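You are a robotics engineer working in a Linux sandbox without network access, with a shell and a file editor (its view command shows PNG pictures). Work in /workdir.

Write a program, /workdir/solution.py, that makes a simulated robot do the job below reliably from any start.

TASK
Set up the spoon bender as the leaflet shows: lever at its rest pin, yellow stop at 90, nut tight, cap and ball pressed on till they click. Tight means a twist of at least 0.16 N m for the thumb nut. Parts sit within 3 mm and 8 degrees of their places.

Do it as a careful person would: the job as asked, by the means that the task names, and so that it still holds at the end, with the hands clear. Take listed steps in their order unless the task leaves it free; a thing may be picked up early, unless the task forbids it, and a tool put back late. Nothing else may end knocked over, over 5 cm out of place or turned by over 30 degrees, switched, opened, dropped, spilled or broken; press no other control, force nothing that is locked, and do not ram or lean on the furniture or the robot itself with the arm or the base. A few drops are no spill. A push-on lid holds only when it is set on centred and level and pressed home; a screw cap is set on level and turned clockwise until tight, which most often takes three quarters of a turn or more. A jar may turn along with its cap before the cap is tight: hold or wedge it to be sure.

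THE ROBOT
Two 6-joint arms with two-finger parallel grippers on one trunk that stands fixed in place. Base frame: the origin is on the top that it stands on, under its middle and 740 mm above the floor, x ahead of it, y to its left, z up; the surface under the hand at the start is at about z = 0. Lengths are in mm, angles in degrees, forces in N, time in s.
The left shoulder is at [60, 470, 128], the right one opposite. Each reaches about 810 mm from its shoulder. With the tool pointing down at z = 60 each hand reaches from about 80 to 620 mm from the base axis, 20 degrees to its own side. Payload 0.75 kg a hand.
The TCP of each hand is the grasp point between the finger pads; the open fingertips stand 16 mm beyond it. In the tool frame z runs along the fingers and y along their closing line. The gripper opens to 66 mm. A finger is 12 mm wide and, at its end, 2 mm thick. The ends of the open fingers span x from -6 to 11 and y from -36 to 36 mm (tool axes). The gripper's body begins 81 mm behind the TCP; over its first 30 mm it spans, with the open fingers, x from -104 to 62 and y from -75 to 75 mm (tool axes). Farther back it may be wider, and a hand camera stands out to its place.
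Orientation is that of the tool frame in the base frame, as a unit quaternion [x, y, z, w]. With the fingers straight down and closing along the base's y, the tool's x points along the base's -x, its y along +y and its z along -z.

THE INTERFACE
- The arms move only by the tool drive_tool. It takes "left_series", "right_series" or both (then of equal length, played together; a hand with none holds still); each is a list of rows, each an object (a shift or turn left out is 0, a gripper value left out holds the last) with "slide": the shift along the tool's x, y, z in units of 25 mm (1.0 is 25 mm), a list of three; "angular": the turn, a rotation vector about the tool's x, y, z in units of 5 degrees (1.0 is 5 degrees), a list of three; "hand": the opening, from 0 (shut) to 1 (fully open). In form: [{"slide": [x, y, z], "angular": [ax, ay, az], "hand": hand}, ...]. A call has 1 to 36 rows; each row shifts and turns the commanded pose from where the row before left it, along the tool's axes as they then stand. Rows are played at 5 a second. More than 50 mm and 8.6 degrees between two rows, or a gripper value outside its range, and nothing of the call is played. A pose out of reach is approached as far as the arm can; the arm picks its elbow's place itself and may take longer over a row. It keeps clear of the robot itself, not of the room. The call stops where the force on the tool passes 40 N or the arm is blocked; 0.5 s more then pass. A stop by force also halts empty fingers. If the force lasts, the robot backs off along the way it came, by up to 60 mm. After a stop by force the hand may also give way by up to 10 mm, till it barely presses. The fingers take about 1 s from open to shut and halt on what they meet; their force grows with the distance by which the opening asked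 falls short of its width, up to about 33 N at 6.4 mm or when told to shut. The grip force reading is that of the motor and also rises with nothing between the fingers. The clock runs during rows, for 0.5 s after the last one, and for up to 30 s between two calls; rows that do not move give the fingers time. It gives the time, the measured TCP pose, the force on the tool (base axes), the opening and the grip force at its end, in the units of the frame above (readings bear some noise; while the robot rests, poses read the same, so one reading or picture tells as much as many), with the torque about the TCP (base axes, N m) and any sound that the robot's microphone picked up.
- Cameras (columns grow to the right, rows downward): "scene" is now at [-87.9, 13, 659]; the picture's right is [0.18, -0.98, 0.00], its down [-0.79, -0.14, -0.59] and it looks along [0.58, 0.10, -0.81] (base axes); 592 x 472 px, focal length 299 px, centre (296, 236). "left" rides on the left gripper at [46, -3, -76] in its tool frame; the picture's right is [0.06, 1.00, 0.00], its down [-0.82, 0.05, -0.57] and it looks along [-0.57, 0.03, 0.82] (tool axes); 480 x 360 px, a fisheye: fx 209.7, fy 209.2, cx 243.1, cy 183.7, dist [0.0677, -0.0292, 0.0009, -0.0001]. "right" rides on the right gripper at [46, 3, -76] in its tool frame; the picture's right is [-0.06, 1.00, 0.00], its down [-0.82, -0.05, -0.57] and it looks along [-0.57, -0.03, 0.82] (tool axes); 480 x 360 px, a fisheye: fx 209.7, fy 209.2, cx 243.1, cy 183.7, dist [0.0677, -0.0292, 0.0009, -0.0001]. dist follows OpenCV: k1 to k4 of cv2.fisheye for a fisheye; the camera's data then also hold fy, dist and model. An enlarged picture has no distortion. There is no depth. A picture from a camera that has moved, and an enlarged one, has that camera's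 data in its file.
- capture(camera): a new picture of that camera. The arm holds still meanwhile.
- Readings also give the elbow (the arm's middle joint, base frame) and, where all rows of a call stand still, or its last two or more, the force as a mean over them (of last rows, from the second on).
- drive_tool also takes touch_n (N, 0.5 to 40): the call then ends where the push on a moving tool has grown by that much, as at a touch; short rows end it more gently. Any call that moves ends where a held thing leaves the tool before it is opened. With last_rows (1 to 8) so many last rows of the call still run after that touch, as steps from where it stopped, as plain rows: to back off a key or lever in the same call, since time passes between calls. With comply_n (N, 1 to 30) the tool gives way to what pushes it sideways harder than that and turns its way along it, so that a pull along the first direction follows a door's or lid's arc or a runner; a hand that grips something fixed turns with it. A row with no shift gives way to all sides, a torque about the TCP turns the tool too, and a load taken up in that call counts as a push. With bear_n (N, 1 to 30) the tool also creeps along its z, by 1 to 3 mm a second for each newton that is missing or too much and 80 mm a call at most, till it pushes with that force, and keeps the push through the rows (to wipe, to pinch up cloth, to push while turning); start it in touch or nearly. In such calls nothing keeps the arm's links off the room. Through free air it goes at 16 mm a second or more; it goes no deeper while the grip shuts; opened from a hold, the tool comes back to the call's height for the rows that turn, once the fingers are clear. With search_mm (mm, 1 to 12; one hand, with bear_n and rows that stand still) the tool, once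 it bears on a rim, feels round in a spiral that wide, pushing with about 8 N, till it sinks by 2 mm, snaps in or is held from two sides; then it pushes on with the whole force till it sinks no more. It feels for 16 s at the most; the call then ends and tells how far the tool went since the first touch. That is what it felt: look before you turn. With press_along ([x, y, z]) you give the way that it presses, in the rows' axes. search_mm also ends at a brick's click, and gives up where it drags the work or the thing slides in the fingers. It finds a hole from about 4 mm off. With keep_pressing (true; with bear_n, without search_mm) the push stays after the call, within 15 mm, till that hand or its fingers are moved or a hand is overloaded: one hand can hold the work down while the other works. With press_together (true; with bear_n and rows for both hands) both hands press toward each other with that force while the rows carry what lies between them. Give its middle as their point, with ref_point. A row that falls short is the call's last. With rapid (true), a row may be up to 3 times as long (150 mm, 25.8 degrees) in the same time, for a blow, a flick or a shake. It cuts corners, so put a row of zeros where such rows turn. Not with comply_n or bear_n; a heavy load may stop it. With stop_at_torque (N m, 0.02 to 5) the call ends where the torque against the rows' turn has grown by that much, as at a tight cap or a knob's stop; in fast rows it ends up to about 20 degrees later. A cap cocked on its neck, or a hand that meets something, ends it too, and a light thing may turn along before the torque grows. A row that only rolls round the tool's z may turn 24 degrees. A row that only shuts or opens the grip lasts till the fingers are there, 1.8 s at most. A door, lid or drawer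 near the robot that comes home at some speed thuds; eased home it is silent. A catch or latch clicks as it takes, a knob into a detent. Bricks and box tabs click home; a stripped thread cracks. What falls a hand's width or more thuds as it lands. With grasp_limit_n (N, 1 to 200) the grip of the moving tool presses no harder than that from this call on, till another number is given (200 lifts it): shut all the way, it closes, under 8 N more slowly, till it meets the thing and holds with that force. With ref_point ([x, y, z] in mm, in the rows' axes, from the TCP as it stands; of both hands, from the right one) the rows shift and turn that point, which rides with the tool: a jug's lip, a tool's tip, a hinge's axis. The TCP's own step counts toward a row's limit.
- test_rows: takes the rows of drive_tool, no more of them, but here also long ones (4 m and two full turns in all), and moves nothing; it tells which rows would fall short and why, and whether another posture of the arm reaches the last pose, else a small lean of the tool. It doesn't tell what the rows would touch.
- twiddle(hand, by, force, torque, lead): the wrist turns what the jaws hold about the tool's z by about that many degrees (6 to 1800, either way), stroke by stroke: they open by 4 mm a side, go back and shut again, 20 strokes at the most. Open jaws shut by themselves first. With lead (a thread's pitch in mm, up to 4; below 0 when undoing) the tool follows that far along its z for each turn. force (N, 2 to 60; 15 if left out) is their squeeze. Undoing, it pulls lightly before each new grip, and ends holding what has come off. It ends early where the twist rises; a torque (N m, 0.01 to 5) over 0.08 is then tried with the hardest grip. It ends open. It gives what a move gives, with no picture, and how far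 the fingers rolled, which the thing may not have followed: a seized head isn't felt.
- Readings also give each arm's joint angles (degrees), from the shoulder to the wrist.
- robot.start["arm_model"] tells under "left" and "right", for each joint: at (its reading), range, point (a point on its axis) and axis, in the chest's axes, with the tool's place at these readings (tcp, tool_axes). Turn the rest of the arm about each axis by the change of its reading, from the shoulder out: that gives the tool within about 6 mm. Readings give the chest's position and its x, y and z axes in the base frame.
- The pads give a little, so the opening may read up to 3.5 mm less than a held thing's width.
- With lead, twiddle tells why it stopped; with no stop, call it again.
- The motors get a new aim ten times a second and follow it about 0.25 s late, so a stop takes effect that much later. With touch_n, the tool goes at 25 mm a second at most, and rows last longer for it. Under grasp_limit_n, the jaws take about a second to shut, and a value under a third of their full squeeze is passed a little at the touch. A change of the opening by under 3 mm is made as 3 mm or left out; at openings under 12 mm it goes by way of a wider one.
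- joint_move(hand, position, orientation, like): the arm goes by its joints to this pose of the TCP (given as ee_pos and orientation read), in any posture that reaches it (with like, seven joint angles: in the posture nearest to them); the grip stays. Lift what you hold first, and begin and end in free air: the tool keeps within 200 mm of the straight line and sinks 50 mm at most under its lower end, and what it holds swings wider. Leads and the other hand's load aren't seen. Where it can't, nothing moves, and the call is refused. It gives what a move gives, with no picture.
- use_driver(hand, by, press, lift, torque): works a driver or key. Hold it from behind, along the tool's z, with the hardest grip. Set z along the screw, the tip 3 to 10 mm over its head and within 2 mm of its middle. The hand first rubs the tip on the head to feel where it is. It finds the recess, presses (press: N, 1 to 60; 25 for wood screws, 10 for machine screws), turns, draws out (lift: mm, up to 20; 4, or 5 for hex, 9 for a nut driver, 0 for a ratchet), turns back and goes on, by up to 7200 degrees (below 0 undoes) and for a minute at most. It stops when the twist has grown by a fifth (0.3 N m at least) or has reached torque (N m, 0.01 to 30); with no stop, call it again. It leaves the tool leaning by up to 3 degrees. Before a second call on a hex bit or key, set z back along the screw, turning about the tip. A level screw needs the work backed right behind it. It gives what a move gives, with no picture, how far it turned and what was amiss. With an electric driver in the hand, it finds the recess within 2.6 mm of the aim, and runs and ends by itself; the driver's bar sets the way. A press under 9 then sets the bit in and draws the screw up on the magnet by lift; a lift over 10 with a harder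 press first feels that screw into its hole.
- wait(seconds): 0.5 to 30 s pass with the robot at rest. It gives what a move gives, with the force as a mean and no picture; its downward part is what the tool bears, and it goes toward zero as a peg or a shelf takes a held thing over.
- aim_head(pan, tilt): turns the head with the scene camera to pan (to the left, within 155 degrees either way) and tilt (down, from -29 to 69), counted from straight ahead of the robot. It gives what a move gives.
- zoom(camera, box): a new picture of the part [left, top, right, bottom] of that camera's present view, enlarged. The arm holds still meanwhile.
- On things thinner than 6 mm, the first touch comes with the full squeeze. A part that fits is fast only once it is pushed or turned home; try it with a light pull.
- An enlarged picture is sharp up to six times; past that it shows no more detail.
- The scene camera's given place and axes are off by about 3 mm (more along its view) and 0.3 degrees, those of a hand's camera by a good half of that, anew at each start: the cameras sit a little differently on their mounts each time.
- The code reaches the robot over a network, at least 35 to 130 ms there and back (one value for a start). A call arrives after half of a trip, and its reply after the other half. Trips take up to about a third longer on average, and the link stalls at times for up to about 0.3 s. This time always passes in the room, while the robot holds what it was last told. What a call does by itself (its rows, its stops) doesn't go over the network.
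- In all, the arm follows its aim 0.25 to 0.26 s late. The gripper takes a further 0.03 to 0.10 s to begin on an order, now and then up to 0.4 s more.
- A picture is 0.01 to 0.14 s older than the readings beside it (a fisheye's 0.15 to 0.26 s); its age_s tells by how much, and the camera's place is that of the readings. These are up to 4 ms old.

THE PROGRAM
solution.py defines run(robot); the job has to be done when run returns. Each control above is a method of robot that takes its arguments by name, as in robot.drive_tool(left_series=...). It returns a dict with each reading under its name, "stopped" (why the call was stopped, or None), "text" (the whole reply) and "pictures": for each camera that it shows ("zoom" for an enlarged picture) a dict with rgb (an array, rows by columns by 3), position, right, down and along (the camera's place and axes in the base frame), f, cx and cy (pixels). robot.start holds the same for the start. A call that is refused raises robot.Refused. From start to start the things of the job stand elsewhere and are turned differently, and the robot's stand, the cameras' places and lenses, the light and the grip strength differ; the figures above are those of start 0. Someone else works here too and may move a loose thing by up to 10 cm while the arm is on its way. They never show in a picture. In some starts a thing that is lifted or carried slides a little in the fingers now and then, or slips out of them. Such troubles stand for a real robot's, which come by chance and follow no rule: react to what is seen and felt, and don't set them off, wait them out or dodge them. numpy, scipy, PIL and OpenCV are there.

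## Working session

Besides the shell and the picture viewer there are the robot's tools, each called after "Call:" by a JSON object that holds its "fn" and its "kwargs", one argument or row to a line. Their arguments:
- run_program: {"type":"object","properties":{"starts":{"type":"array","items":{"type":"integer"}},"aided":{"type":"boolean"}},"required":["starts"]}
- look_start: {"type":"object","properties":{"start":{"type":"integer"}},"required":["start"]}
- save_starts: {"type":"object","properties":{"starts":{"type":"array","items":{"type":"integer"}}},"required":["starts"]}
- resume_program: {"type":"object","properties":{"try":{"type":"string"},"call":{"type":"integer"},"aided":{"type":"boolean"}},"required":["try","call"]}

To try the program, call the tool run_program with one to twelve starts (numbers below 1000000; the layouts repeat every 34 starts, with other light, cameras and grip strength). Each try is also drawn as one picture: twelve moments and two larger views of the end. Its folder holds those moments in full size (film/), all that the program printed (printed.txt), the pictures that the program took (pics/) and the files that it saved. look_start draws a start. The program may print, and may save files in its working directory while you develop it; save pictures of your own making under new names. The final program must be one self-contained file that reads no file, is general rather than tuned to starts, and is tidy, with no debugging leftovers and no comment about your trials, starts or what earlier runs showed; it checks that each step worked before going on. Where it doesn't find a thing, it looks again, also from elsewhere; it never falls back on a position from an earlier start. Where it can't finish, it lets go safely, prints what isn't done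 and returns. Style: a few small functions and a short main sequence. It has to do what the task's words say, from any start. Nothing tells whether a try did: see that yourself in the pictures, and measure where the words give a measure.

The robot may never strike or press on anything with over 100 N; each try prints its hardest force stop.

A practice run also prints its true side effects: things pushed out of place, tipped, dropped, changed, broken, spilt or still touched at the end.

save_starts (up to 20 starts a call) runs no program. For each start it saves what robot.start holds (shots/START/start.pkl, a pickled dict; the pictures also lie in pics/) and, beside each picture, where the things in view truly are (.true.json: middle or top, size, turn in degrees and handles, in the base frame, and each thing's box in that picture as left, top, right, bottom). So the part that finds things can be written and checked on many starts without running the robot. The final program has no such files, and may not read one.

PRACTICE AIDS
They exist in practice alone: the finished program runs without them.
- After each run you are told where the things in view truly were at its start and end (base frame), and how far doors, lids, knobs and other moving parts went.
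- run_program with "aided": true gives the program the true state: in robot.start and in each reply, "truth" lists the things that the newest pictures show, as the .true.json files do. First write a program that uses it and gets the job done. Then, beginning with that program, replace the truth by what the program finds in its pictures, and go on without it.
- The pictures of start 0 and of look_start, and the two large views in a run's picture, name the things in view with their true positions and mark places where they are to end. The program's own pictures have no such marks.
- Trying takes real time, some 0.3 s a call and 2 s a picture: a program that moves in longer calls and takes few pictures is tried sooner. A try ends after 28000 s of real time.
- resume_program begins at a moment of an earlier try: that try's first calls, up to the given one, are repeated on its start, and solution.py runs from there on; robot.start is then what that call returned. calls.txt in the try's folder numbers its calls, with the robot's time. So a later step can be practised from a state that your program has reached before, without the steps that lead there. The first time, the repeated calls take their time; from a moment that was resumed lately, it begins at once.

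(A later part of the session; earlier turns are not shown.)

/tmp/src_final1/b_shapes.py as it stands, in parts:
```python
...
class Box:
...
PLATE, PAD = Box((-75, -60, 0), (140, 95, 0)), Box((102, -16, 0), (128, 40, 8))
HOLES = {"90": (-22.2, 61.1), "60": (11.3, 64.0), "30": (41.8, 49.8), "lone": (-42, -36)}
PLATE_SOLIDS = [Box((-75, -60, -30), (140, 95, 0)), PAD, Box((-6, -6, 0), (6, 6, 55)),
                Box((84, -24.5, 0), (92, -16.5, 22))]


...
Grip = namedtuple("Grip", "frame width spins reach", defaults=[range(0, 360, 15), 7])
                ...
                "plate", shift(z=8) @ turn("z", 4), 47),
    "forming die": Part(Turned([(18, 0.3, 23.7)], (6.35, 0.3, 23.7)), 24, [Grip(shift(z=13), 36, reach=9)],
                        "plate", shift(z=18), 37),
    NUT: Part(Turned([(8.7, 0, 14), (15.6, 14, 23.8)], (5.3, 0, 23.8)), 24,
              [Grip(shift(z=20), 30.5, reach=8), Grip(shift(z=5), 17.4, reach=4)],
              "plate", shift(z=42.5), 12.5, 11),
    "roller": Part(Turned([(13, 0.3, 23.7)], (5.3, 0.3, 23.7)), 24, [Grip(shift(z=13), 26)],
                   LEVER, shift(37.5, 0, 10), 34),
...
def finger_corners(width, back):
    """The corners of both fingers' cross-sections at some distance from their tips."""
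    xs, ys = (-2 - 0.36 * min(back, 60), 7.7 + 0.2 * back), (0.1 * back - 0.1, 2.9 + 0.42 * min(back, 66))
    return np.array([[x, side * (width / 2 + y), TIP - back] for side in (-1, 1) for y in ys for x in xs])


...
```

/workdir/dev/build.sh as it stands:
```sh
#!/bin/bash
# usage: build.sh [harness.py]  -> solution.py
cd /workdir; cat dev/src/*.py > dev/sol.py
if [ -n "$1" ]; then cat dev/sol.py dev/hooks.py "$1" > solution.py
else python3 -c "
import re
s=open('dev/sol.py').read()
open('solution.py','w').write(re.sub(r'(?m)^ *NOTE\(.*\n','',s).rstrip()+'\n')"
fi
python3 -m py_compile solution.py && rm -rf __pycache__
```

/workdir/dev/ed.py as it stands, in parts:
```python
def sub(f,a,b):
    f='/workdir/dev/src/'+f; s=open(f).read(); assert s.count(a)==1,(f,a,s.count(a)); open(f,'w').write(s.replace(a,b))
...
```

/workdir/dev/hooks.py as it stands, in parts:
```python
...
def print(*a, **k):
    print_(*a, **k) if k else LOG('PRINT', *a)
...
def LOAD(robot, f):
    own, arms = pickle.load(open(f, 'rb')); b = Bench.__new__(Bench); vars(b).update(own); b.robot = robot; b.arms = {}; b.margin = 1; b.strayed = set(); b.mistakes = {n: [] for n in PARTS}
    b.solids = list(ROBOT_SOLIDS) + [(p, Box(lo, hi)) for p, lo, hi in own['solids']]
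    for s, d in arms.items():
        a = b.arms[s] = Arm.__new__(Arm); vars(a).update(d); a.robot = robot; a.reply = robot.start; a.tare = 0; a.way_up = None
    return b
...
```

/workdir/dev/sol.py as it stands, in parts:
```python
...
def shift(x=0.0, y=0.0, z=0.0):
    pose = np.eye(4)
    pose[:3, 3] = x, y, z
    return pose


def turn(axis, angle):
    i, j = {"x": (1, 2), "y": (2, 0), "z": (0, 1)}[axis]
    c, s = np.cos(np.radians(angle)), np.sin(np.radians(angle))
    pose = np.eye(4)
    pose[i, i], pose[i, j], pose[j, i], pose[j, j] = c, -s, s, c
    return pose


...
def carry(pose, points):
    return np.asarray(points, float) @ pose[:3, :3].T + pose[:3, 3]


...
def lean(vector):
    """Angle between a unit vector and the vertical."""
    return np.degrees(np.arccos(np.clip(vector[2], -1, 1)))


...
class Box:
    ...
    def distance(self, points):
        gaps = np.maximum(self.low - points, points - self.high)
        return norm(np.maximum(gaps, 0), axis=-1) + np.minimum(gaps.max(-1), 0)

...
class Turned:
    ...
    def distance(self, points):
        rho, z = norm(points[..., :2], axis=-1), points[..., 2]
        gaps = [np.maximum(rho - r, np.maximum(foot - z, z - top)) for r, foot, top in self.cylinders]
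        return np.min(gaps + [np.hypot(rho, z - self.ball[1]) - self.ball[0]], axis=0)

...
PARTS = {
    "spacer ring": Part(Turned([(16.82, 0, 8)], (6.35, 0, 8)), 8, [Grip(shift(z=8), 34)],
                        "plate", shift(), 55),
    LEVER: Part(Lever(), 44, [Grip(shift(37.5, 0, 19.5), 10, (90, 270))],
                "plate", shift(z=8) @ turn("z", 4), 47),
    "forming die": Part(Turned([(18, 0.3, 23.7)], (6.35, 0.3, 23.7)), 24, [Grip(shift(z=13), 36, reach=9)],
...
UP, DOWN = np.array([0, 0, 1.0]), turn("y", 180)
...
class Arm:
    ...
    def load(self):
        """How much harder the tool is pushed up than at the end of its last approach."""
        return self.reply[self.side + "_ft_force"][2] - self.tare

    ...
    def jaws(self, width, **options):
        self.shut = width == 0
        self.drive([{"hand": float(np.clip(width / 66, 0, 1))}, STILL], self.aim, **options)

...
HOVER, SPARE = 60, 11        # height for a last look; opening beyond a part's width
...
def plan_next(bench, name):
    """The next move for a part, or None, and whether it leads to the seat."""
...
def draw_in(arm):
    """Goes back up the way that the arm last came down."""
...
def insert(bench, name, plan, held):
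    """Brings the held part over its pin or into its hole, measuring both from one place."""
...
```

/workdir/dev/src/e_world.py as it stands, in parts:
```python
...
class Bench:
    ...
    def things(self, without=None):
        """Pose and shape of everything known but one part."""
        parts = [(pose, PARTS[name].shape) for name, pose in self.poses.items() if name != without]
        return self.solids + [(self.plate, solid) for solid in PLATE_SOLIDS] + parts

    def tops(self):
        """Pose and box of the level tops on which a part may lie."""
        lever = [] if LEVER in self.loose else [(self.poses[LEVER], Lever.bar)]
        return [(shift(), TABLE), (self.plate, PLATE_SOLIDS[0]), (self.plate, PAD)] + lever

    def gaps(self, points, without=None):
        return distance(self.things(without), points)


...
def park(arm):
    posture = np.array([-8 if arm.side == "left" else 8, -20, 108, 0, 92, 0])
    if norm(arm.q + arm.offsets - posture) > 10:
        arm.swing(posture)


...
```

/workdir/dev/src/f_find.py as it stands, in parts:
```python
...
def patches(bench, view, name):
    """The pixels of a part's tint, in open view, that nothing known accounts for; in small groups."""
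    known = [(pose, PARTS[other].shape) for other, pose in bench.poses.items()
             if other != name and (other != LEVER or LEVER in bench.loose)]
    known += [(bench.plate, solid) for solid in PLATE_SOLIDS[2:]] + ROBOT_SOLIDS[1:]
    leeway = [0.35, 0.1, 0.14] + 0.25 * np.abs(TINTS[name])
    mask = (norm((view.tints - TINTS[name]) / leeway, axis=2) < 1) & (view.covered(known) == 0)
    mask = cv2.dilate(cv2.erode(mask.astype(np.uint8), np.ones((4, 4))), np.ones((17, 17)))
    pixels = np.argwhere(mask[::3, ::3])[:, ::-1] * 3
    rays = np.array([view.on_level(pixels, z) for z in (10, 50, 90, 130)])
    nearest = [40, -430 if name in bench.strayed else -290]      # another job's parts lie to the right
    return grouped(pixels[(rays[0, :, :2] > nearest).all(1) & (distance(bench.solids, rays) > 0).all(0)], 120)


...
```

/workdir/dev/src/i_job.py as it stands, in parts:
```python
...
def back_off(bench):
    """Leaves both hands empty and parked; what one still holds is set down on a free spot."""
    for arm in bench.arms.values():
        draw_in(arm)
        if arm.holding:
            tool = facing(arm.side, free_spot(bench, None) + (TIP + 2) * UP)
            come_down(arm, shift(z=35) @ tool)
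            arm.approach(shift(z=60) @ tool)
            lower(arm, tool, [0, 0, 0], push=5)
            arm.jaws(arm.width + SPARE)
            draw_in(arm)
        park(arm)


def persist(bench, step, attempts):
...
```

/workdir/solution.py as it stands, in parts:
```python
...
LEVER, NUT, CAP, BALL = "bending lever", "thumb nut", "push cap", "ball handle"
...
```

View /workdir/view/a.png

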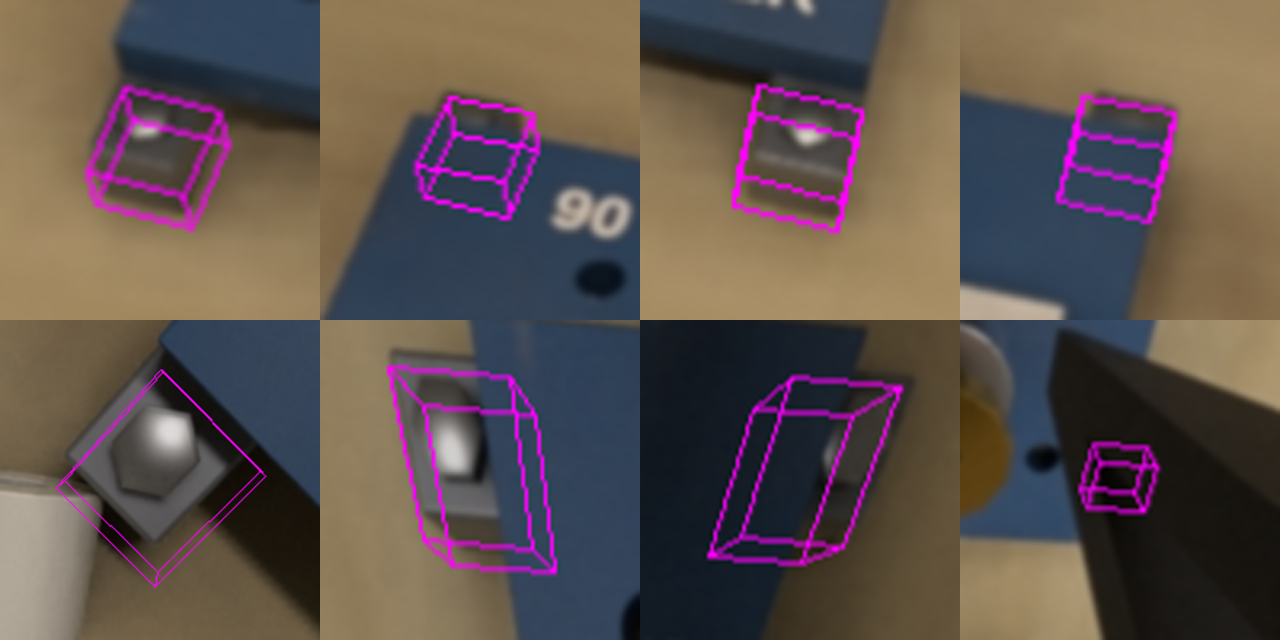

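```bash
cd /workdir; export OMP_NUM_THREADS=1 OPENBLAS_NUM_THREADS=1
python3 - <<'EOF'
import sys; sys.path.insert(0,'dev')
from ed import *
f='b_shapes.py'
sub(f,'''PLATE_SOLIDS = [Box((-75, -60, -30), (140, 95, 0)), PAD, Box((-6, -6, 0), (6, 6, 55)),
                Box((84, -24.5, 0), (92, -16.5, 22))]
''','''BASE, POST = Box((-75, -60, -30), (140, 95, 0)), Box((-6, -6, 0), (6, 6, 55))
REST_PIN = Box((84, -24.5, 0), (92, -16.5, 22))
FEET = [Box((x, y, -30), (x + 17, y + 17, -10)) for x in (-75, 123) for y in (-77, 95)]
''')
sub(f,'''(6.35, 0.3, 23.7)), 24, [Grip(shift(z=13), 36, reach=9)],
''','''(6.35, 0.3, 23.7)), 24,
                        [Grip(shift(z=z), 36, reach=9) for z in (13, 20)],
''')
sub(f,'24, [Grip(shift(z=13), 26)],','24, [Grip(shift(z=z), 26) for z in (13, 20)],')
f='e_world.py'
sub(f,'for solid in PLATE_SOLIDS] + parts','for solid in (BASE, PAD, POST, REST_PIN, *FEET)] + parts')
sub(f,'(self.plate, PLATE_SOLIDS[0])','(self.plate, BASE)')
sub('f_find.py','for solid in PLATE_SOLIDS[2:]]','for solid in (POST, REST_PIN, *FEET[::2])]')
sub('i_job.py','''            arm.jaws(arm.width + SPARE)
            draw_in(arm)
        park(arm)
''','''            arm.jaws(arm.width + SPARE)
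            draw_in(arm)
        park(arm)
        arm.jaws(66)
''')
sub('i_job.py','Leaves both hands empty and parked;','Leaves both hands open and parked;')
sub('f_find.py','(POST, REST_PIN, *FEET[::2])','(POST, REST_PIN)')
EOF
dev/build.sh; python3 dev/lint.py; grep -n PLATE_SOLIDS dev/*.py | grep -v "final1\|sol_prev"
cat > /tmp/l.py <<'EOF'
import sys; sys.path.insert(0,'/workdir/dev')
from surv import *
np.set_printoptions(suppress=True,precision=1,linewidth=200)
run='/workdir/runs/039_start37'; b=LOAD(run+'/state_685.pkl'); name='roller'
p=pickle.load(open(run+'/v091.pkl','rb'))['fit']
for pose in (p,p@shift(z=24)@turn('y',180)):
    b.poses[name]=pose; t=time.time(); plan,direct=plan_next(b,name)
    tool=pose@plan.hold; ends=carry(tool,np.vstack([finger_corners(plan.width+SPARE,k) for k in (0,6,13)]))
    print(plan.hold[:3,3],lean(-tool[:3,2]).round(),lean(-plan.hold[:3,2]).round(),'gap',b.gaps(ends,name).min().round(1),'t',round(time.time()-t))
EOF
python3 /tmp/l.py
```

```text
unused def run
undefined set() lines 1505
[-7.8  2.1 23. ] 42.0 50.0 gap -1.1 t 41
[10.5 -2.8 22.5] 15.0 90.0 gap 4.3 t 38
```

```bash
cd /workdir; export OMP_NUM_THREADS=1 OPENBLAS_NUM_THREADS=1; cat dev/plantest.py | head -50
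cat > /tmp/n.py <<'EOF'
import sys; sys.path.insert(0,'/workdir/dev')
from surv import *
import plantest as P
seen=set()
for run in sorted(glob.glob('/workdir/runs/0[23]*'))[::-1]:
    s=int(run.split('start')[-1])%34; st=sorted(glob.glob(run+'/state_*.pkl'),key=lambda f:int(f.split('_')[-1][:-4]))
    if s in seen or len(st)<2 or int(run.split('/')[-1][:3])<26: continue
    try: b=LOAD(st[1])
    except Exception as e: continue
    seen.add(s)
    print(s,{n.split()[-1]:round(float(distance([(b.plate,f) for f in FEET],carry(p,PARTS[n].shape(900*UP+1)[0])).min())) for n,p in b.poses.items() if n in b.loose and distance([(b.plate,f) for f in FEET],carry(p,PARTS[n].shape(900*UP+1)[0])).min()<25})
EOF
python3 /tmp/n.py
```

```text
import sys,time,pickle,glob
src=open('/workdir/dev/sol.py').read(); NOTE=SHOW=lambda *a:None
exec(src)
def LOAD(f):
    own, arms = pickle.load(open(f, 'rb')); b = Bench.__new__(Bench); vars(b).update(own); b.arms = {}; b.margin = 1; b.strayed = set(); b.mistakes={n:[] for n in PARTS}
    b.solids = list(ROBOT_SOLIDS) + [(p, Box(lo, hi)) for p, lo, hi in own['solids']]
    for s, d in arms.items():
        a = b.arms[s] = Arm.__new__(Arm); vars(a).update(d)
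    return b
if __name__=='__main__':
  b=LOAD(sys.argv[1]); name=sys.argv[2]; tilt=float(sys.argv[3])
  b.poses.pop(name,None); print('spot',free_spot(b,name))
  for xy in eval(sys.argv[4]):
    out=[]
    for yaw in range(0,360,90):
        b.poses[name]=shift(*xy)@resting(name,tilt,yaw); t=time.time(); s=''
        try:
            for k in range(5):
                p=plan_fitting(b,name,b.poses[name])
                if p: s+='F'; break
                p=plan_moving(b,name,b.poses[name])
                if not p: raise Trouble()
                s+='%s%d>%d,'%(p.arm.side[0],lean(-p.hold[:3,2])+.5,lean(p.goal[:3,2])+.5); b.poses[name]=p.goal
        except Trouble: s+='X'
        out.append(s+'(%ds)'%(time.time()-t))
    print(xy,*out)
25 {}
22 {}
21 {'handle': 19, 'lever': 22}
3 {'lever': 24}
24 {}
23 {}
20 {}
7 {'nut': 19, 'ring': 5, 'lever': 19}
1 {'lever': 15}
12 {}
2 {'handle': 15, 'roller': 24}
0 {}
6 {}
4 {'lever': 16}
19 {}
18 {'lever': 18}
17 {'lever': 20}
16 {}
15 {'lever': 25}
9 {}
5 {'lever': 19}
14 {'lever': 23}
13 {'handle': 18, 'roller': 2}
11 {'nut': 25, 'lever': 20}
8 {'stop': 14, 'lever': 10}
10 {}
```

```bash
cd /workdir; export OMP_NUM_THREADS=1 OPENBLAS_NUM_THREADS=1
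cat > /tmp/n.py <<'EOF'
import sys; sys.path.insert(0,'/workdir/dev')
from surv import *
for s,name in ((7,'spacer ring'),(13,'roller'),(8,LEVER),(8,'tall stop'),(2,BALL)):
  for run in [r for r in sorted(glob.glob('/workdir/runs/0[23]*')) if int(r.split('start')[-1])%34==s and glob.glob(r+'/state_*.pkl')][-1:]:
    ks=[l.split()[1] for l in open(run+'/log.txt') if l.startswith('state') and l.strip().endswith(name)]
    b=LOAD('%s/state_%s.pkl'%(run,ks[1 if name=='spacer ring' and len(ks)>1 else 0]))
    if name not in b.poses:
        b2=LOAD(sorted(glob.glob(run+'/state_*.pkl'),key=lambda f:int(f.split('_')[-1][:-4]))[1]); b.poses={**b2.poses}; b.clutter=b2.clutter
        if name=='spacer ring': b.poses[name]=pickle.load(open(sorted(glob.glob(run+'/v*close_spacer*'))[0].split('_close')[0]+'.pkl','rb'))['fit']
    plan,direct=plan_next(b,name); tool=b.poses[name]@plan.hold; ends=carry(tool,np.vstack([finger_corners(plan.width+SPARE,k) for k in (0,6,13)]))
    print(run[-11:],name,direct,plan.arm.side,lean(-tool[:3,2]).round(),'gap',b.gaps(ends,name).min().round(1))
EOF
python3 /tmp/n.py; dev/build.sh; python3 dev/lint.py; cp solution.py dev/final2.py; rm -rf /tmp/src_final2; cp -r dev/src /tmp/src_final2
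```

```text
unused def run
undefined set() lines 1505
Traceback (most recent call last):
  File "/tmp/n.py", line 6, in <module>
    b=LOAD('%s/state_%s.pkl'%(run,ks[1 if name=='spacer ring' and len(ks)>1 else 0]))
                                  ~~^^^^^^^^^^^^^^^^^^^^^^^^^^^^^^^^^^^^^^^^^^^^^^^
IndexError: list index out of range
```

```bash
cd /workdir; export OMP_NUM_THREADS=1 OPENBLAS_NUM_THREADS=1
cat > /tmp/n.py <<'EOF'
import sys; sys.path.insert(0,'/workdir/dev')
from surv import *
for s,name in ((7,'spacer ring'),(13,'roller'),(8,LEVER),(8,'tall stop'),(2,BALL)):
  for run in sorted(glob.glob('/workdir/runs/0[23]*'))[::-1]:
    st=sorted(glob.glob(run+'/state_*.pkl'),key=lambda f:int(f.split('_')[-1][:-4]))
    if int(run.split('start')[-1])%34!=s or len(st)<2: continue
    b=LOAD(st[1])
    if name not in b.poses: continue
    if name=='spacer ring' and b.poses[name][2,3]>20: print('seated'); 
    if name=='roller': b.poses[LEVER]=b.plate@PARTS[LEVER].seat; b.poses['spacer ring']=b.plate
    if name==BALL: b.poses[LEVER]=b.plate@PARTS[LEVER].seat
    plan,direct=plan_next(b,name); tool=b.poses[name]@plan.hold; ends=carry(tool,np.vstack([finger_corners(plan.width+SPARE,k) for k in (0,6,13)]))
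    print(run[-11:],name,direct,plan.arm.side,lean(-tool[:3,2]).round(),'gap',b.gaps(ends,name).min().round(1)); break
EOF
python3 /tmp/n.py
```

```text
036_start41 spacer ring True left 0.0 gap 24.0
027_start13 roller False right 33.0 gap -6.9
/026_start8 bending lever True left 0.0 gap 23.6
/026_start8 tall stop False right 10.0 gap 59.9
034_start70 ball handle False left 31.0 gap 7.6
```

```bash
cd /workdir; export OMP_NUM_THREADS=1 OPENBLAS_NUM_THREADS=1; grep -m3 "survey" runs/027_start13/log.txt | cut -c1-300; python3 - <<'EOF'
import json,glob
import numpy as np
for s in range(34):
    for f in glob.glob('/workdir/shots/%d/pics/000_scene.true.json'%s):
        t=json.load(open(f)); t=t['things'] if isinstance(t,dict) else t
        if s in (7,13): print(s,[(x['name'],x['centre']) for x in t if x['name'] in('roller','spacer ring')])
EOF
```

```text
survey {'handle': (390, 65, 11, 81), 'cap': (332, -169, 0, 0), 'angle': (277, -156, -1, 0), 'nut': (428, 355, 0, 0), 'ring': (330, 279, 0, 0), 'lever': (147, -96, 0, 0), 'roller': (210, 12, 13, 90), 'die': (324, 414, 0, 0), 'stop': (514, -184, -1, 0)} 12802
survey {'handle': (389, 65, 11, 81), 'cap': (332, -169, 0, 0), 'angle': (277, -156, -1, 0), 'roller': (371, 136, 30, 0), 'stop': (514, -184, -1, 0)} 13051
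survey {'handle': (389, 65, 11, 81), 'cap': (332, -169, 0, 0), 'angle': (277, -156, -1, 0), 'roller': (207, -1, 0, 0), 'stop': (514, -184, -1, 0)} 13128
7 [('spacer ring', [229.0, 217.0, 4.0]), ('roller', [476.0, 46.0, 12.0])]
13 [('spacer ring', [332.0, 277.0, 4.0]), ('roller', [393.0, 138.0, 12.0])]
```

Call:
{"fn": "run_program", "kwargs": {
  "starts": [26,27,28,29,30,31]
}}

```text
start 26: the program ran to its end; ended at 1112 s after 719 calls; force stops 0; side effects: none; picture: runs/040_start26/film.png
truly, at the start (base frame, mm): spacer ring middle [113.0, 306.0, 4.0], turned -100.0 degrees; bending lever middle [307.0, 5.0, 22.0], turned 3.0 degrees; forming die middle [428.0, 213.0, 12.0], turned -165.0 degrees; roller middle [427.0, 299.0, 12.0], turned -115.0 degrees; tall stop middle [335.0, -100.0, 29.0], turned 6.0 degrees; angle stop middle [292.0, -114.0, 21.0], turned 66.0 degrees; thumb nut middle [412.0, 367.0, 12.0], turned -44.0 degrees; push cap middle [184.0, 89.0, 8.0], turned -59.0 degrees; ball handle middle [428.0, 106.0, 15.0], turned 10.0 degrees; leaflet middle [574.0, -490.0, 133.0], turned -90.0 degrees; long tube middle [330.0, -290.0, 10.0], turned 0.0 degrees; clamp bar middle [320.0, -690.0, 6.0], turned -90.0 degrees; long tube middle [350.0, -230.0, 10.0], turned 0.0 degrees; locating stop middle [392.0, -757.0, 29.0], turned -90.0 degrees; locating stop middle [448.0, -757.0, 29.0], turned -90.0 degrees; short tube middle [430.0, -170.0, 10.0], turned 0.0 degrees
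truly, at the end (base frame, mm): spacer ring middle [275.0, 180.0, 34.0], turned -134.0 degrees; bending lever middle [275.0, 109.0, 60.0], turned -90.0 degrees; forming die middle [275.0, 180.0, 60.0], turned 76.0 degrees; roller middle [275.0, 143.0, 60.0], turned -49.0 degrees; tall stop middle [239.0, 222.0, 43.0], turned 7.0 degrees; angle stop middle [336.0, 202.0, 35.0], turned -142.0 degrees; thumb nut middle [275.0, 180.0, 85.0], turned -13.0 degrees; push cap middle [275.0, 143.0, 81.0], turned -147.0 degrees; ball handle middle [275.0, 35.0, 73.0], turned 120.0 degrees; long tube middle [330.0, -290.0, 10.0], turned 0.0 degrees; leaflet middle [574.0, -490.0, 133.0], turned -90.0 degrees; long tube middle [350.0, -230.0, 10.0], turned 0.0 degrees; clamp bar middle [320.0, -690.0, 6.0], turned -90.0 degrees; short tube middle [310.0, -170.0, 10.0], turned 0.0 degrees; short tube middle [430.0, -170.0, 10.0], turned 0.0 degrees; locating stop middle [392.0, -757.0, 29.0], turned -90.0 degrees
the part slipped out of the fingers
The spoon bender is set up.

start 27: the program ran to its end; ended at 1196 s after 765 calls; force stops 0; side effects: none; picture: runs/040_start27/film.png
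truly, at the start (base frame, mm): spacer ring middle [392.0, 402.0, 4.0], turned 134.0 degrees; bending lever middle [216.0, 42.0, 22.0], turned -25.0 degrees; forming die middle [174.0, 232.0, 12.0], turned 123.0 degrees; roller middle [278.0, 388.0, 12.0], turned 1.0 degrees; tall stop middle [511.0, -96.0, 29.0], turned 36.0 degrees; angle stop middle [541.0, -48.0, 21.0], turned 73.0 degrees; thumb nut middle [313.0, 440.0, 12.0], turned -163.0 degrees; push cap middle [112.0, -64.0, 8.0], turned 157.0 degrees; ball handle middle [405.0, 185.0, 15.0], turned 159.0 degrees; leaflet middle [574.0, -440.0, 133.0], turned -90.0 degrees; clamp bar middle [320.0, -640.0, 6.0], turned -90.0 degrees; locating stop middle [392.0, -707.0, 29.0], turned -90.0 degrees; locating stop middle [448.0, -707.0, 29.0], turned -90.0 degrees; long tube middle [330.0, -240.0, 10.0], turned 0.0 degrees; square stop rack middle [420.0, -735.0, 12.0], turned -90.0 degrees; leaflet middle [562.0, 262.0, 133.0], turned -88.0 degrees
truly, at the end (base frame, mm): spacer ring middle [275.0, 230.0, 34.0], turned 75.0 degrees; bending lever middle [274.0, 159.0, 60.0], turned -91.0 degrees; forming die middle [275.0, 230.0, 60.0], turned 4.0 degrees; roller middle [274.0, 193.0, 60.0], turned 2.0 degrees; tall stop middle [239.0, 272.0, 43.0], turned 6.0 degrees; angle stop middle [336.0, 252.0, 35.0], turned -17.0 degrees; thumb nut middle [275.0, 230.0, 85.0], turned 53.0 degrees; push cap middle [274.0, 193.0, 81.0], turned -170.0 degrees; ball handle middle [273.0, 85.0, 73.0], turned 103.0 degrees; leaflet middle [574.0, -440.0, 133.0], turned -90.0 degrees; long tube middle [330.0, -240.0, 10.0], turned 0.0 degrees; clamp bar middle [320.0, -640.0, 6.0], turned -90.0 degrees; leaflet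 middle [562.0, 262.0, 133.0], turned -88.0 degrees; long tube middle [350.0, -180.0, 10.0], turned 0.0 degrees; locating stop middle [392.0, -707.0, 29.0], turned -90.0 degrees; locating stop middle [448.0, -707.0, 29.0], turned -90.0 degrees
the fingers met something beside the ball handle
The spoon bender is set up.

start 28: the program ran to its end; ended at 1561 s after 962 calls; force stops 0; side effects: none; picture: runs/040_start28/film.png
truly, at the start (base frame, mm): spacer ring middle [402.0, 344.0, 4.0], turned -128.0 degrees; bending lever middle [361.0, -54.0, 22.0], turned 9.0 degrees; forming die middle [411.0, 269.0, 12.0], turned -84.0 degrees; roller middle [251.0, 265.0, 12.0], turned -19.0 degrees; tall stop middle [572.0, -182.0, 12.0], turned -5.0 degrees; angle stop middle [278.0, -138.0, 21.0], turned -56.0 degrees; thumb nut middle [339.0, 308.0, 12.0], turned 128.0 degrees; push cap middle [107.0, -92.0, 8.0], turned 97.0 degrees; ball handle middle [448.0, 95.0, 15.0], turned 79.0 degrees; long tube middle [380.0, -340.0, 10.0], turned 0.0 degrees; leaflet middle [624.0, -540.0, 133.0], turned -90.0 degrees; long tube middle [400.0, -280.0, 10.0], turned 0.0 degrees; short tube middle [360.0, -220.0, 10.0], turned 0.0 degrees; short tube middle [480.0, -220.0, 10.0], turned 0.0 degrees; clamp bar middle [370.0, -740.0, 6.0], turned -90.0 degrees; locating stop middle [442.0, -807.0, 29.0], turned -90.0 degrees
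truly, at the end (base frame, mm): spacer ring middle [325.0, 130.0, 34.0], turned 60.0 degrees; bending lever middle [325.0, 59.0, 60.0], turned -91.0 degrees; forming die middle [325.0, 130.0, 60.0], turned 66.0 degrees; roller middle [325.0, 93.0, 60.0], turned -139.0 degrees; tall stop middle [289.0, 172.0, 43.0], turned 135.0 degrees; angle stop middle [386.0, 152.0, 35.0], turned -174.0 degrees; thumb nut middle [325.0, 130.0, 85.0], turned -167.0 degrees; push cap middle [325.0, 93.0, 81.0], turned -24.0 degrees; ball handle middle [324.0, -15.0, 73.0], turned 72.0 degrees; long tube middle [380.0, -340.0, 10.0], turned 0.0 degrees; long tube middle [400.0, -280.0, 10.0], turned 0.0 degrees; short tube middle [360.0, -220.0, 10.0], turned 0.0 degrees; short tube middle [480.0, -220.0, 10.0], turned 0.0 degrees; leaflet middle [624.0, -540.0, 133.0], turned -90.0 degrees; clamp bar middle [370.0, -740.0, 6.0], turned -90.0 degrees; leaflet middle [612.0, 158.0, 133.0], turned -90.0 degrees
the part slipped out of the fingers
the thumb nut is not fast on its seat
The spoon bender is set up.

start 29: the program ran to its end; ended at 1143 s after 758 calls; force stops 0; side effects: none; picture: runs/040_start29/film.png
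truly, at the start (base frame, mm): spacer ring middle [204.0, 257.0, 4.0], turned 144.0 degrees; bending lever middle [212.0, -94.0, 22.0], turned -7.0 degrees; forming die middle [154.0, 348.0, 12.0], turned -27.0 degrees; roller middle [193.0, 67.0, 12.0], turned 0.0 degrees; tall stop middle [444.0, -58.0, 29.0], turned -32.0 degrees; angle stop middle [515.0, -65.0, 25.0], turned -113.0 degrees; thumb nut middle [397.0, 264.0, 12.0], turned 1.0 degrees; push cap middle [124.0, -154.0, 8.0], turned 88.0 degrees; ball handle middle [117.0, 74.0, 15.0], turned -161.0 degrees; leaflet middle [574.0, -540.0, 133.0], turned -90.0 degrees; long tube middle [330.0, -340.0, 10.0], turned 0.0 degrees; long tube middle [350.0, -280.0, 10.0], turned 0.0 degrees; short tube middle [430.0, -220.0, 10.0], turned 0.0 degrees; leaflet middle [553.0, 204.0, 133.0], turned -84.0 degrees; short tube middle [310.0, -220.0, 10.0], turned 0.0 degrees; clamp bar middle [320.0, -740.0, 6.0], turned -90.0 degrees
truly, at the end (base frame, mm): spacer ring middle [275.0, 130.0, 34.0], turned 146.0 degrees; bending lever middle [274.0, 59.0, 60.0], turned -91.0 degrees; forming die middle [275.0, 130.0, 60.0], turned -85.0 degrees; roller middle [275.0, 93.0, 60.0], turned 90.0 degrees; tall stop middle [239.0, 172.0, 43.0], turned -120.0 degrees; angle stop middle [336.0, 152.0, 35.0], turned -22.0 degrees; thumb nut middle [275.0, 130.0, 85.0], turned -172.0 degrees; push cap middle [275.0, 93.0, 81.0], turned -60.0 degrees; ball handle middle [274.0, -15.0, 73.0], turned 39.0 degrees; long tube middle [330.0, -340.0, 10.0], turned 0.0 degrees; long tube middle [350.0, -280.0, 10.0], turned 0.0 degrees; short tube middle [310.0, -220.0, 10.0], turned 0.0 degrees; leaflet middle [574.0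, -540.0, 133.0], turned -90.0 degrees; short tube middle [430.0, -220.0, 10.0], turned 0.0 degrees; leaflet middle [553.0, 204.0, 133.0], turned -84.0 degrees; clamp bar middle [320.0, -740.0, 6.0], turned -90.0 degrees
The spoon bender is set up.

start 30: the program ran to its end; ended at 2074 s after 1242 calls; force stops 0; side effects: none; picture: runs/040_start30/film.png
truly, at the start (base frame, mm): spacer ring middle [229.0, 140.0, 4.0], turned -36.0 degrees; bending lever middle [357.0, -60.0, 22.0], turned 9.0 degrees; forming die middle [438.0, 112.0, 12.0], turned -5.0 degrees; roller middle [494.0, 150.0, 12.0], turned -6.0 degrees; tall stop middle [472.0, -128.0, 33.0], turned -89.0 degrees; angle stop middle [355.0, -165.0, 21.0], turned 0.0 degrees; thumb nut middle [367.0, 301.0, 12.0], turned -161.0 degrees; push cap middle [250.0, -161.0, 8.0], turned -81.0 degrees; ball handle middle [195.0, 45.0, 15.0], turned 180.0 degrees; short stop rack middle [447.0, -129.0, 10.0], turned -89.0 degrees; short tube middle [360.0, -220.0, 10.0], turned 0.0 degrees; short tube middle [480.0, -220.0, 10.0], turned 0.0 degrees; long tube middle [400.0, -280.0, 10.0], turned 0.0 degrees; leaflet middle [624.0, 119.0, 133.0], turned -89.0 degrees; long tube middle [380.0, -340.0, 10.0], turned 0.0 degrees
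truly, at the end (base frame, mm): spacer ring middle [325.0, 130.0, 34.0], turned 172.0 degrees; bending lever middle [325.0, 58.0, 60.0], turned -90.0 degrees; forming die middle [325.0, 130.0, 60.0], turned -103.0 degrees; roller middle [325.0, 92.0, 60.0], turned -97.0 degrees; tall stop middle [289.0, 172.0, 43.0], turned 27.0 degrees; angle stop middle [386.0, 152.0, 35.0], turned 89.0 degrees; thumb nut middle [325.0, 130.0, 85.0], turned 149.0 degrees; push cap middle [325.0, 93.0, 81.0], turned -168.0 degrees; ball handle middle [324.0, -15.0, 73.0], turned 136.0 degrees; long tube middle [380.0, -340.0, 10.0], turned 0.0 degrees; long tube middle [400.0, -280.0, 10.0], turned 0.0 degrees; short tube middle [360.0, -220.0, 10.0], turned 0.0 degrees; leaflet middle [624.0, -540.0, 133.0], turned -90.0 degrees; short tube middle [480.0, -220.0, 10.0], turned 0.0 degrees; clamp bar middle [370.0, -740.0, 6.0], turned -90.0 degrees; short stop rack middle [440.0, -130.0, 10.0], turned -92.0 degrees
the lever is not at its rest pin
the grip missed the push cap
the fingers met something beside the push cap
the push cap is not where it was seen
the lever is not at its rest pin
The spoon bender is set up.

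start 31: the program ran to its end; ended at 1114 s after 727 calls; force stops 0; side effects: none; picture: runs/040_start31/film.png
truly, at the start (base frame, mm): spacer ring middle [205.0, 239.0, 4.0], turned -116.0 degrees; bending lever middle [250.0, -85.0, 22.0], turned 178.0 degrees; forming die middle [87.0, 215.0, 12.0], turned 100.0 degrees; roller middle [122.0, 139.0, 12.0], turned -43.0 degrees; tall stop middle [485.0, -147.0, 29.0], turned 165.0 degrees; angle stop middle [393.0, -41.0, 21.0], turned -85.0 degrees; thumb nut middle [291.0, 311.0, 12.0], turned -1.0 degrees; push cap middle [101.0, -73.0, 8.0], turned 155.0 degrees; ball handle middle [172.0, -204.0, 15.0], turned 37.0 degrees; short stop rack middle [410.0, -140.0, 10.0], turned -90.0 degrees; leaflet middle [555.0, 119.0, 133.0], turned -90.0 degrees; short tube middle [310.0, -220.0, 10.0], turned 0.0 degrees; short tube middle [430.0, -220.0, 10.0], turned 0.0 degrees; long tube middle [350.0, -280.0, 10.0], turned 0.0 degrees; long tube middle [330.0, -340.0, 10.0], turned 0.0 degrees
truly, at the end (base frame, mm): spacer ring middle [275.0, 130.0, 34.0], turned -114.0 degrees; bending lever middle [275.0, 58.0, 60.0], turned -90.0 degrees; forming die middle [275.0, 130.0, 60.0], turned -78.0 degrees; roller middle [275.0, 92.0, 60.0], turned 165.0 degrees; tall stop middle [239.0, 172.0, 43.0], turned 165.0 degrees; angle stop middle [336.0, 152.0, 35.0], turned -145.0 degrees; thumb nut middle [275.0, 130.0, 85.0], turned 34.0 degrees; push cap middle [275.0, 93.0, 81.0], turned 37.0 degrees; ball handle middle [275.0, -15.0, 73.0], turned 94.0 degrees; long tube middle [330.0, -340.0, 10.0], turned 0.0 degrees; long tube middle [350.0, -280.0, 10.0], turned 0.0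 degrees; short tube middle [310.0, -220.0, 10.0], turned 0.0 degrees; leaflet middle [574.0, -540.0, 133.0], turned -90.0 degrees; short tube middle [430.0, -220.0, 10.0], turned 0.0 degrees; clamp bar middle [320.0, -740.0, 6.0], turned -90.0 degrees; short stop rack middle [410.0, -140.0, 10.0], turned -90.0 degrees
the grip missed the roller
The spoon bender is set up.
```

```bash
cd /workdir; ls runs/040_start30 runs/040_start30/film; head -5 runs/040_start30/calls.txt; cat runs/040_start30/printed.txt; cmp solution.py dev/final2.py && echo same
```

```text
runs/040_start30:
calls.txt
film
film.png
pics
printed.txt
solution.py

runs/040_start30/film:
00_0s.png
01_48s.png
02_143s.png
03_240s.png
04_367s.png
05_551s.png
06_848s.png
07_992s.png
08_1154s.png
09_1355s.png
10_1757s.png
11_2074s.png
1 2.2 s drive_tool
2 6.2 s drive_tool
3 7.5 s aim_head
4 7.6 s capture
5 7.7 s zoom
the lever is not at its rest pin
the grip missed the push cap
the fingers met something beside the push cap
the push cap is not where it was seen
the lever is not at its rest pin
The spoon bender is set up.
same
```

View /workdir/runs/040_start30/film.png

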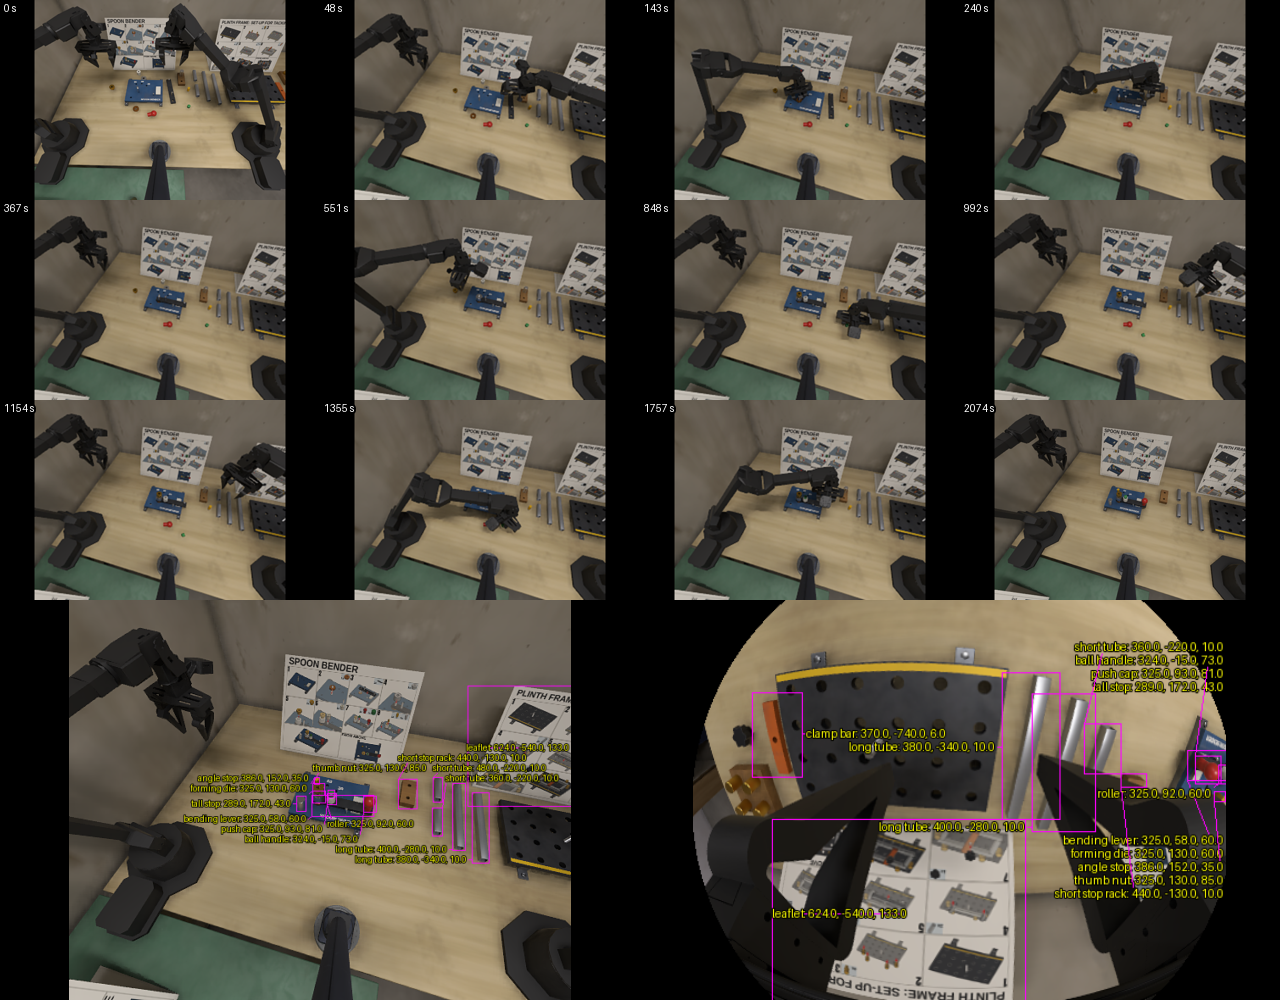

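```bash
cd /workdir; dev/build.sh dev/none.py
```

```text
(no output)
```

Call:
{"fn": "run_program", "kwargs": {
  "starts": [30,28,27,31],
  "aided": true
}}

```text
start 30: the program ran to its end; ended at 1361 s after 859 calls; force stops 0; side effects: none; picture: runs/041_start30/film.png
truly, at the start (base frame, mm): spacer ring middle [229.0, 140.0, 4.0], turned -36.0 degrees; bending lever middle [357.0, -60.0, 22.0], turned 9.0 degrees; forming die middle [438.0, 112.0, 12.0], turned -5.0 degrees; roller middle [494.0, 150.0, 12.0], turned -6.0 degrees; tall stop middle [472.0, -128.0, 33.0], turned -89.0 degrees; angle stop middle [355.0, -165.0, 21.0], turned 0.0 degrees; thumb nut middle [367.0, 301.0, 12.0], turned -161.0 degrees; push cap middle [250.0, -161.0, 8.0], turned -81.0 degrees; ball handle middle [195.0, 45.0, 15.0], turned 180.0 degrees; short stop rack middle [447.0, -129.0, 10.0], turned -89.0 degrees; short tube middle [360.0, -220.0, 10.0], turned 0.0 degrees; short tube middle [480.0, -220.0, 10.0], turned 0.0 degrees; long tube middle [400.0, -280.0, 10.0], turned 0.0 degrees; leaflet middle [624.0, 119.0, 133.0], turned -89.0 degrees; long tube middle [380.0, -340.0, 10.0], turned 0.0 degrees
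truly, at the end (base frame, mm): spacer ring middle [325.0, 130.0, 34.0], turned -163.0 degrees; bending lever middle [325.0, 58.0, 60.0], turned -90.0 degrees; forming die middle [325.0, 130.0, 60.0], turned 85.0 degrees; roller middle [325.0, 92.0, 60.0], turned -104.0 degrees; tall stop middle [289.0, 172.0, 43.0], turned -153.0 degrees; angle stop middle [386.0, 152.0, 35.0], turned -68.0 degrees; thumb nut middle [325.0, 130.0, 85.0], turned 115.0 degrees; push cap middle [325.0, 93.0, 81.0], turned 159.0 degrees; ball handle middle [326.0, -15.0, 73.0], turned 134.0 degrees; long tube middle [380.0, -340.0, 10.0], turned 0.0 degrees; long tube middle [400.0, -280.0, 10.0], turned 0.0 degrees; short tube middle [360.0, -220.0, 10.0], turned 0.0 degrees; leaflet middle [624.0, -540.0, 133.0], turned -90.0 degrees; short tube middle [480.0, -220.0, 10.0], turned 0.0 degrees; clamp bar middle [370.0, -740.0, 6.0], turned -90.0 degrees; short stop rack middle [440.0, -131.0, 10.0], turned -92.0 degrees

start 28: the program ran to its end; ended at 1677 s after 1020 calls; force stops 0; side effects: none; picture: runs/041_start28/film.png
truly, at the start (base frame, mm): spacer ring middle [402.0, 344.0, 4.0], turned -128.0 degrees; bending lever middle [361.0, -54.0, 22.0], turned 9.0 degrees; forming die middle [411.0, 269.0, 12.0], turned -84.0 degrees; roller middle [251.0, 265.0, 12.0], turned -19.0 degrees; tall stop middle [572.0, -182.0, 12.0], turned -5.0 degrees; angle stop middle [278.0, -138.0, 21.0], turned -56.0 degrees; thumb nut middle [339.0, 308.0, 12.0], turned 128.0 degrees; push cap middle [107.0, -92.0, 8.0], turned 97.0 degrees; ball handle middle [448.0, 95.0, 15.0], turned 79.0 degrees; long tube middle [380.0, -340.0, 10.0], turned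 0.0 degrees; leaflet middle [624.0, -540.0, 133.0], turned -90.0 degrees; long tube middle [400.0, -280.0, 10.0], turned 0.0 degrees; short tube middle [360.0, -220.0, 10.0], turned 0.0 degrees; short tube middle [480.0, -220.0, 10.0], turned 0.0 degrees; clamp bar middle [370.0, -740.0, 6.0], turned -90.0 degrees; locating stop middle [442.0, -807.0, 29.0], turned -90.0 degrees
truly, at the end (base frame, mm): spacer ring middle [325.0, 130.0, 34.0], turned 88.0 degrees; bending lever middle [324.0, 58.0, 60.0], turned -91.0 degrees; forming die middle [325.0, 130.0, 60.0], turned 97.0 degrees; roller middle [325.0, 92.0, 60.0], turned -169.0 degrees; tall stop middle [289.0, 172.0, 43.0], turned 130.0 degrees; angle stop middle [386.0, 152.0, 35.0], turned 145.0 degrees; thumb nut middle [325.0, 130.0, 85.0], turned 138.0 degrees; push cap middle [325.0, 93.0, 81.0], turned -52.0 degrees; ball handle middle [324.0, -15.0, 73.0], turned 59.0 degrees; long tube middle [380.0, -340.0, 10.0], turned 0.0 degrees; long tube middle [400.0, -280.0, 10.0], turned 0.0 degrees; short tube middle [360.0, -220.0, 10.0], turned 0.0 degrees; short tube middle [480.0, -220.0, 10.0], turned 0.0 degrees; leaflet middle [624.0, -540.0, 133.0], turned -90.0 degrees; clamp bar middle [370.0, -740.0, 6.0], turned -90.0 degrees; leaflet middle [612.0, 158.0, 133.0], turned -90.0 degrees

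start 27: the program ran to its end; ended at 1350 s after 860 calls; force stops 0; side effects: none; picture: runs/041_start27/film.png
truly, at the start (base frame, mm): spacer ring middle [392.0, 402.0, 4.0], turned 134.0 degrees; bending lever middle [216.0, 42.0, 22.0], turned -25.0 degrees; forming die middle [174.0, 232.0, 12.0], turned 123.0 degrees; roller middle [278.0, 388.0, 12.0], turned 1.0 degrees; tall stop middle [511.0, -96.0, 29.0], turned 36.0 degrees; angle stop middle [541.0, -48.0, 21.0], turned 73.0 degrees; thumb nut middle [313.0, 440.0, 12.0], turned -163.0 degrees; push cap middle [112.0, -64.0, 8.0], turned 157.0 degrees; ball handle middle [405.0, 185.0, 15.0], turned 159.0 degrees; leaflet middle [574.0, -440.0, 133.0], turned -90.0 degrees; clamp bar middle [320.0, -640.0, 6.0], turned -90.0 degrees; locating stop middle [392.0, -707.0, 29.0], turned -90.0 degrees; locating stop middle [448.0, -707.0, 29.0], turned -90.0 degrees; long tube middle [330.0, -240.0, 10.0], turned 0.0 degrees; square stop rack middle [420.0, -735.0, 12.0], turned -90.0 degrees; leaflet middle [562.0, 262.0, 133.0], turned -88.0 degrees
truly, at the end (base frame, mm): spacer ring middle [275.0, 230.0, 34.0], turned 106.0 degrees; bending lever middle [275.0, 159.0, 60.0], turned -90.0 degrees; forming die middle [275.0, 230.0, 60.0], turned 33.0 degrees; roller middle [275.0, 193.0, 60.0], turned 1.0 degrees; tall stop middle [239.0, 272.0, 43.0], turned 35.0 degrees; angle stop middle [336.0, 252.0, 35.0], turned -50.0 degrees; thumb nut middle [275.0, 230.0, 85.0], turned -8.0 degrees; push cap middle [275.0, 193.0, 81.0], turned 11.0 degrees; ball handle middle [275.0, 85.0, 73.0], turned 95.0 degrees; leaflet middle [574.0, -440.0, 133.0], turned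 -90.0 degrees; long tube middle [330.0, -240.0, 10.0], turned 0.0 degrees; clamp bar middle [320.0, -640.0, 6.0], turned -90.0 degrees; leaflet middle [562.0, 262.0, 133.0], turned -88.0 degrees; long tube middle [350.0, -180.0, 10.0], turned 0.0 degrees; locating stop middle [392.0, -707.0, 29.0], turned -90.0 degrees; locating stop middle [448.0, -707.0, 29.0], turned -90.0 degrees

start 31: the program ran to its end; ended at 989 s after 647 calls; force stops 0; side effects: none; picture: runs/041_start31/film.png
truly, at the start (base frame, mm): spacer ring middle [205.0, 239.0, 4.0], turned -116.0 degrees; bending lever middle [250.0, -85.0, 22.0], turned 178.0 degrees; forming die middle [87.0, 215.0, 12.0], turned 100.0 degrees; roller middle [122.0, 139.0, 12.0], turned -43.0 degrees; tall stop middle [485.0, -147.0, 29.0], turned 165.0 degrees; angle stop middle [393.0, -41.0, 21.0], turned -85.0 degrees; thumb nut middle [291.0, 311.0, 12.0], turned -1.0 degrees; push cap middle [101.0, -73.0, 8.0], turned 155.0 degrees; ball handle middle [172.0, -204.0, 15.0], turned 37.0 degrees; short stop rack middle [410.0, -140.0, 10.0], turned -90.0 degrees; leaflet middle [555.0, 119.0, 133.0], turned -90.0 degrees; short tube middle [310.0, -220.0, 10.0], turned 0.0 degrees; short tube middle [430.0, -220.0, 10.0], turned 0.0 degrees; long tube middle [350.0, -280.0, 10.0], turned 0.0 degrees; long tube middle [330.0, -340.0, 10.0], turned 0.0 degrees
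truly, at the end (base frame, mm): spacer ring middle [275.0, 130.0, 34.0], turned -116.0 degrees; bending lever middle [274.0, 59.0, 60.0], turned -90.0 degrees; forming die middle [275.0, 130.0, 60.0], turned 43.0 degrees; roller middle [275.0, 93.0, 60.0], turned -104.0 degrees; tall stop middle [239.0, 172.0, 43.0], turned 165.0 degrees; angle stop middle [336.0, 152.0, 35.0], turned 96.0 degrees; thumb nut middle [275.0, 130.0, 85.0], turned 37.0 degrees; push cap middle [275.0, 93.0, 81.0], turned -140.0 degrees; ball handle middle [274.0, -15.0, 73.0], turned 89.0 degrees; long tube middle [330.0, -340.0, 10.0], turned 0.0 degrees; long tube middle [350.0, -280.0, 10.0], turned 0.0 degrees; short tube middle [310.0, -220.0, 10.0], turned 0.0 degrees; leaflet middle [574.0, -540.0, 133.0], turned -90.0 degrees; short tube middle [430.0, -220.0, 10.0], turned 0.0 degrees; clamp bar middle [320.0, -740.0, 6.0], turned -90.0 degrees; short stop rack middle [410.0, -140.0, 10.0], turned -90.0 degrees
```

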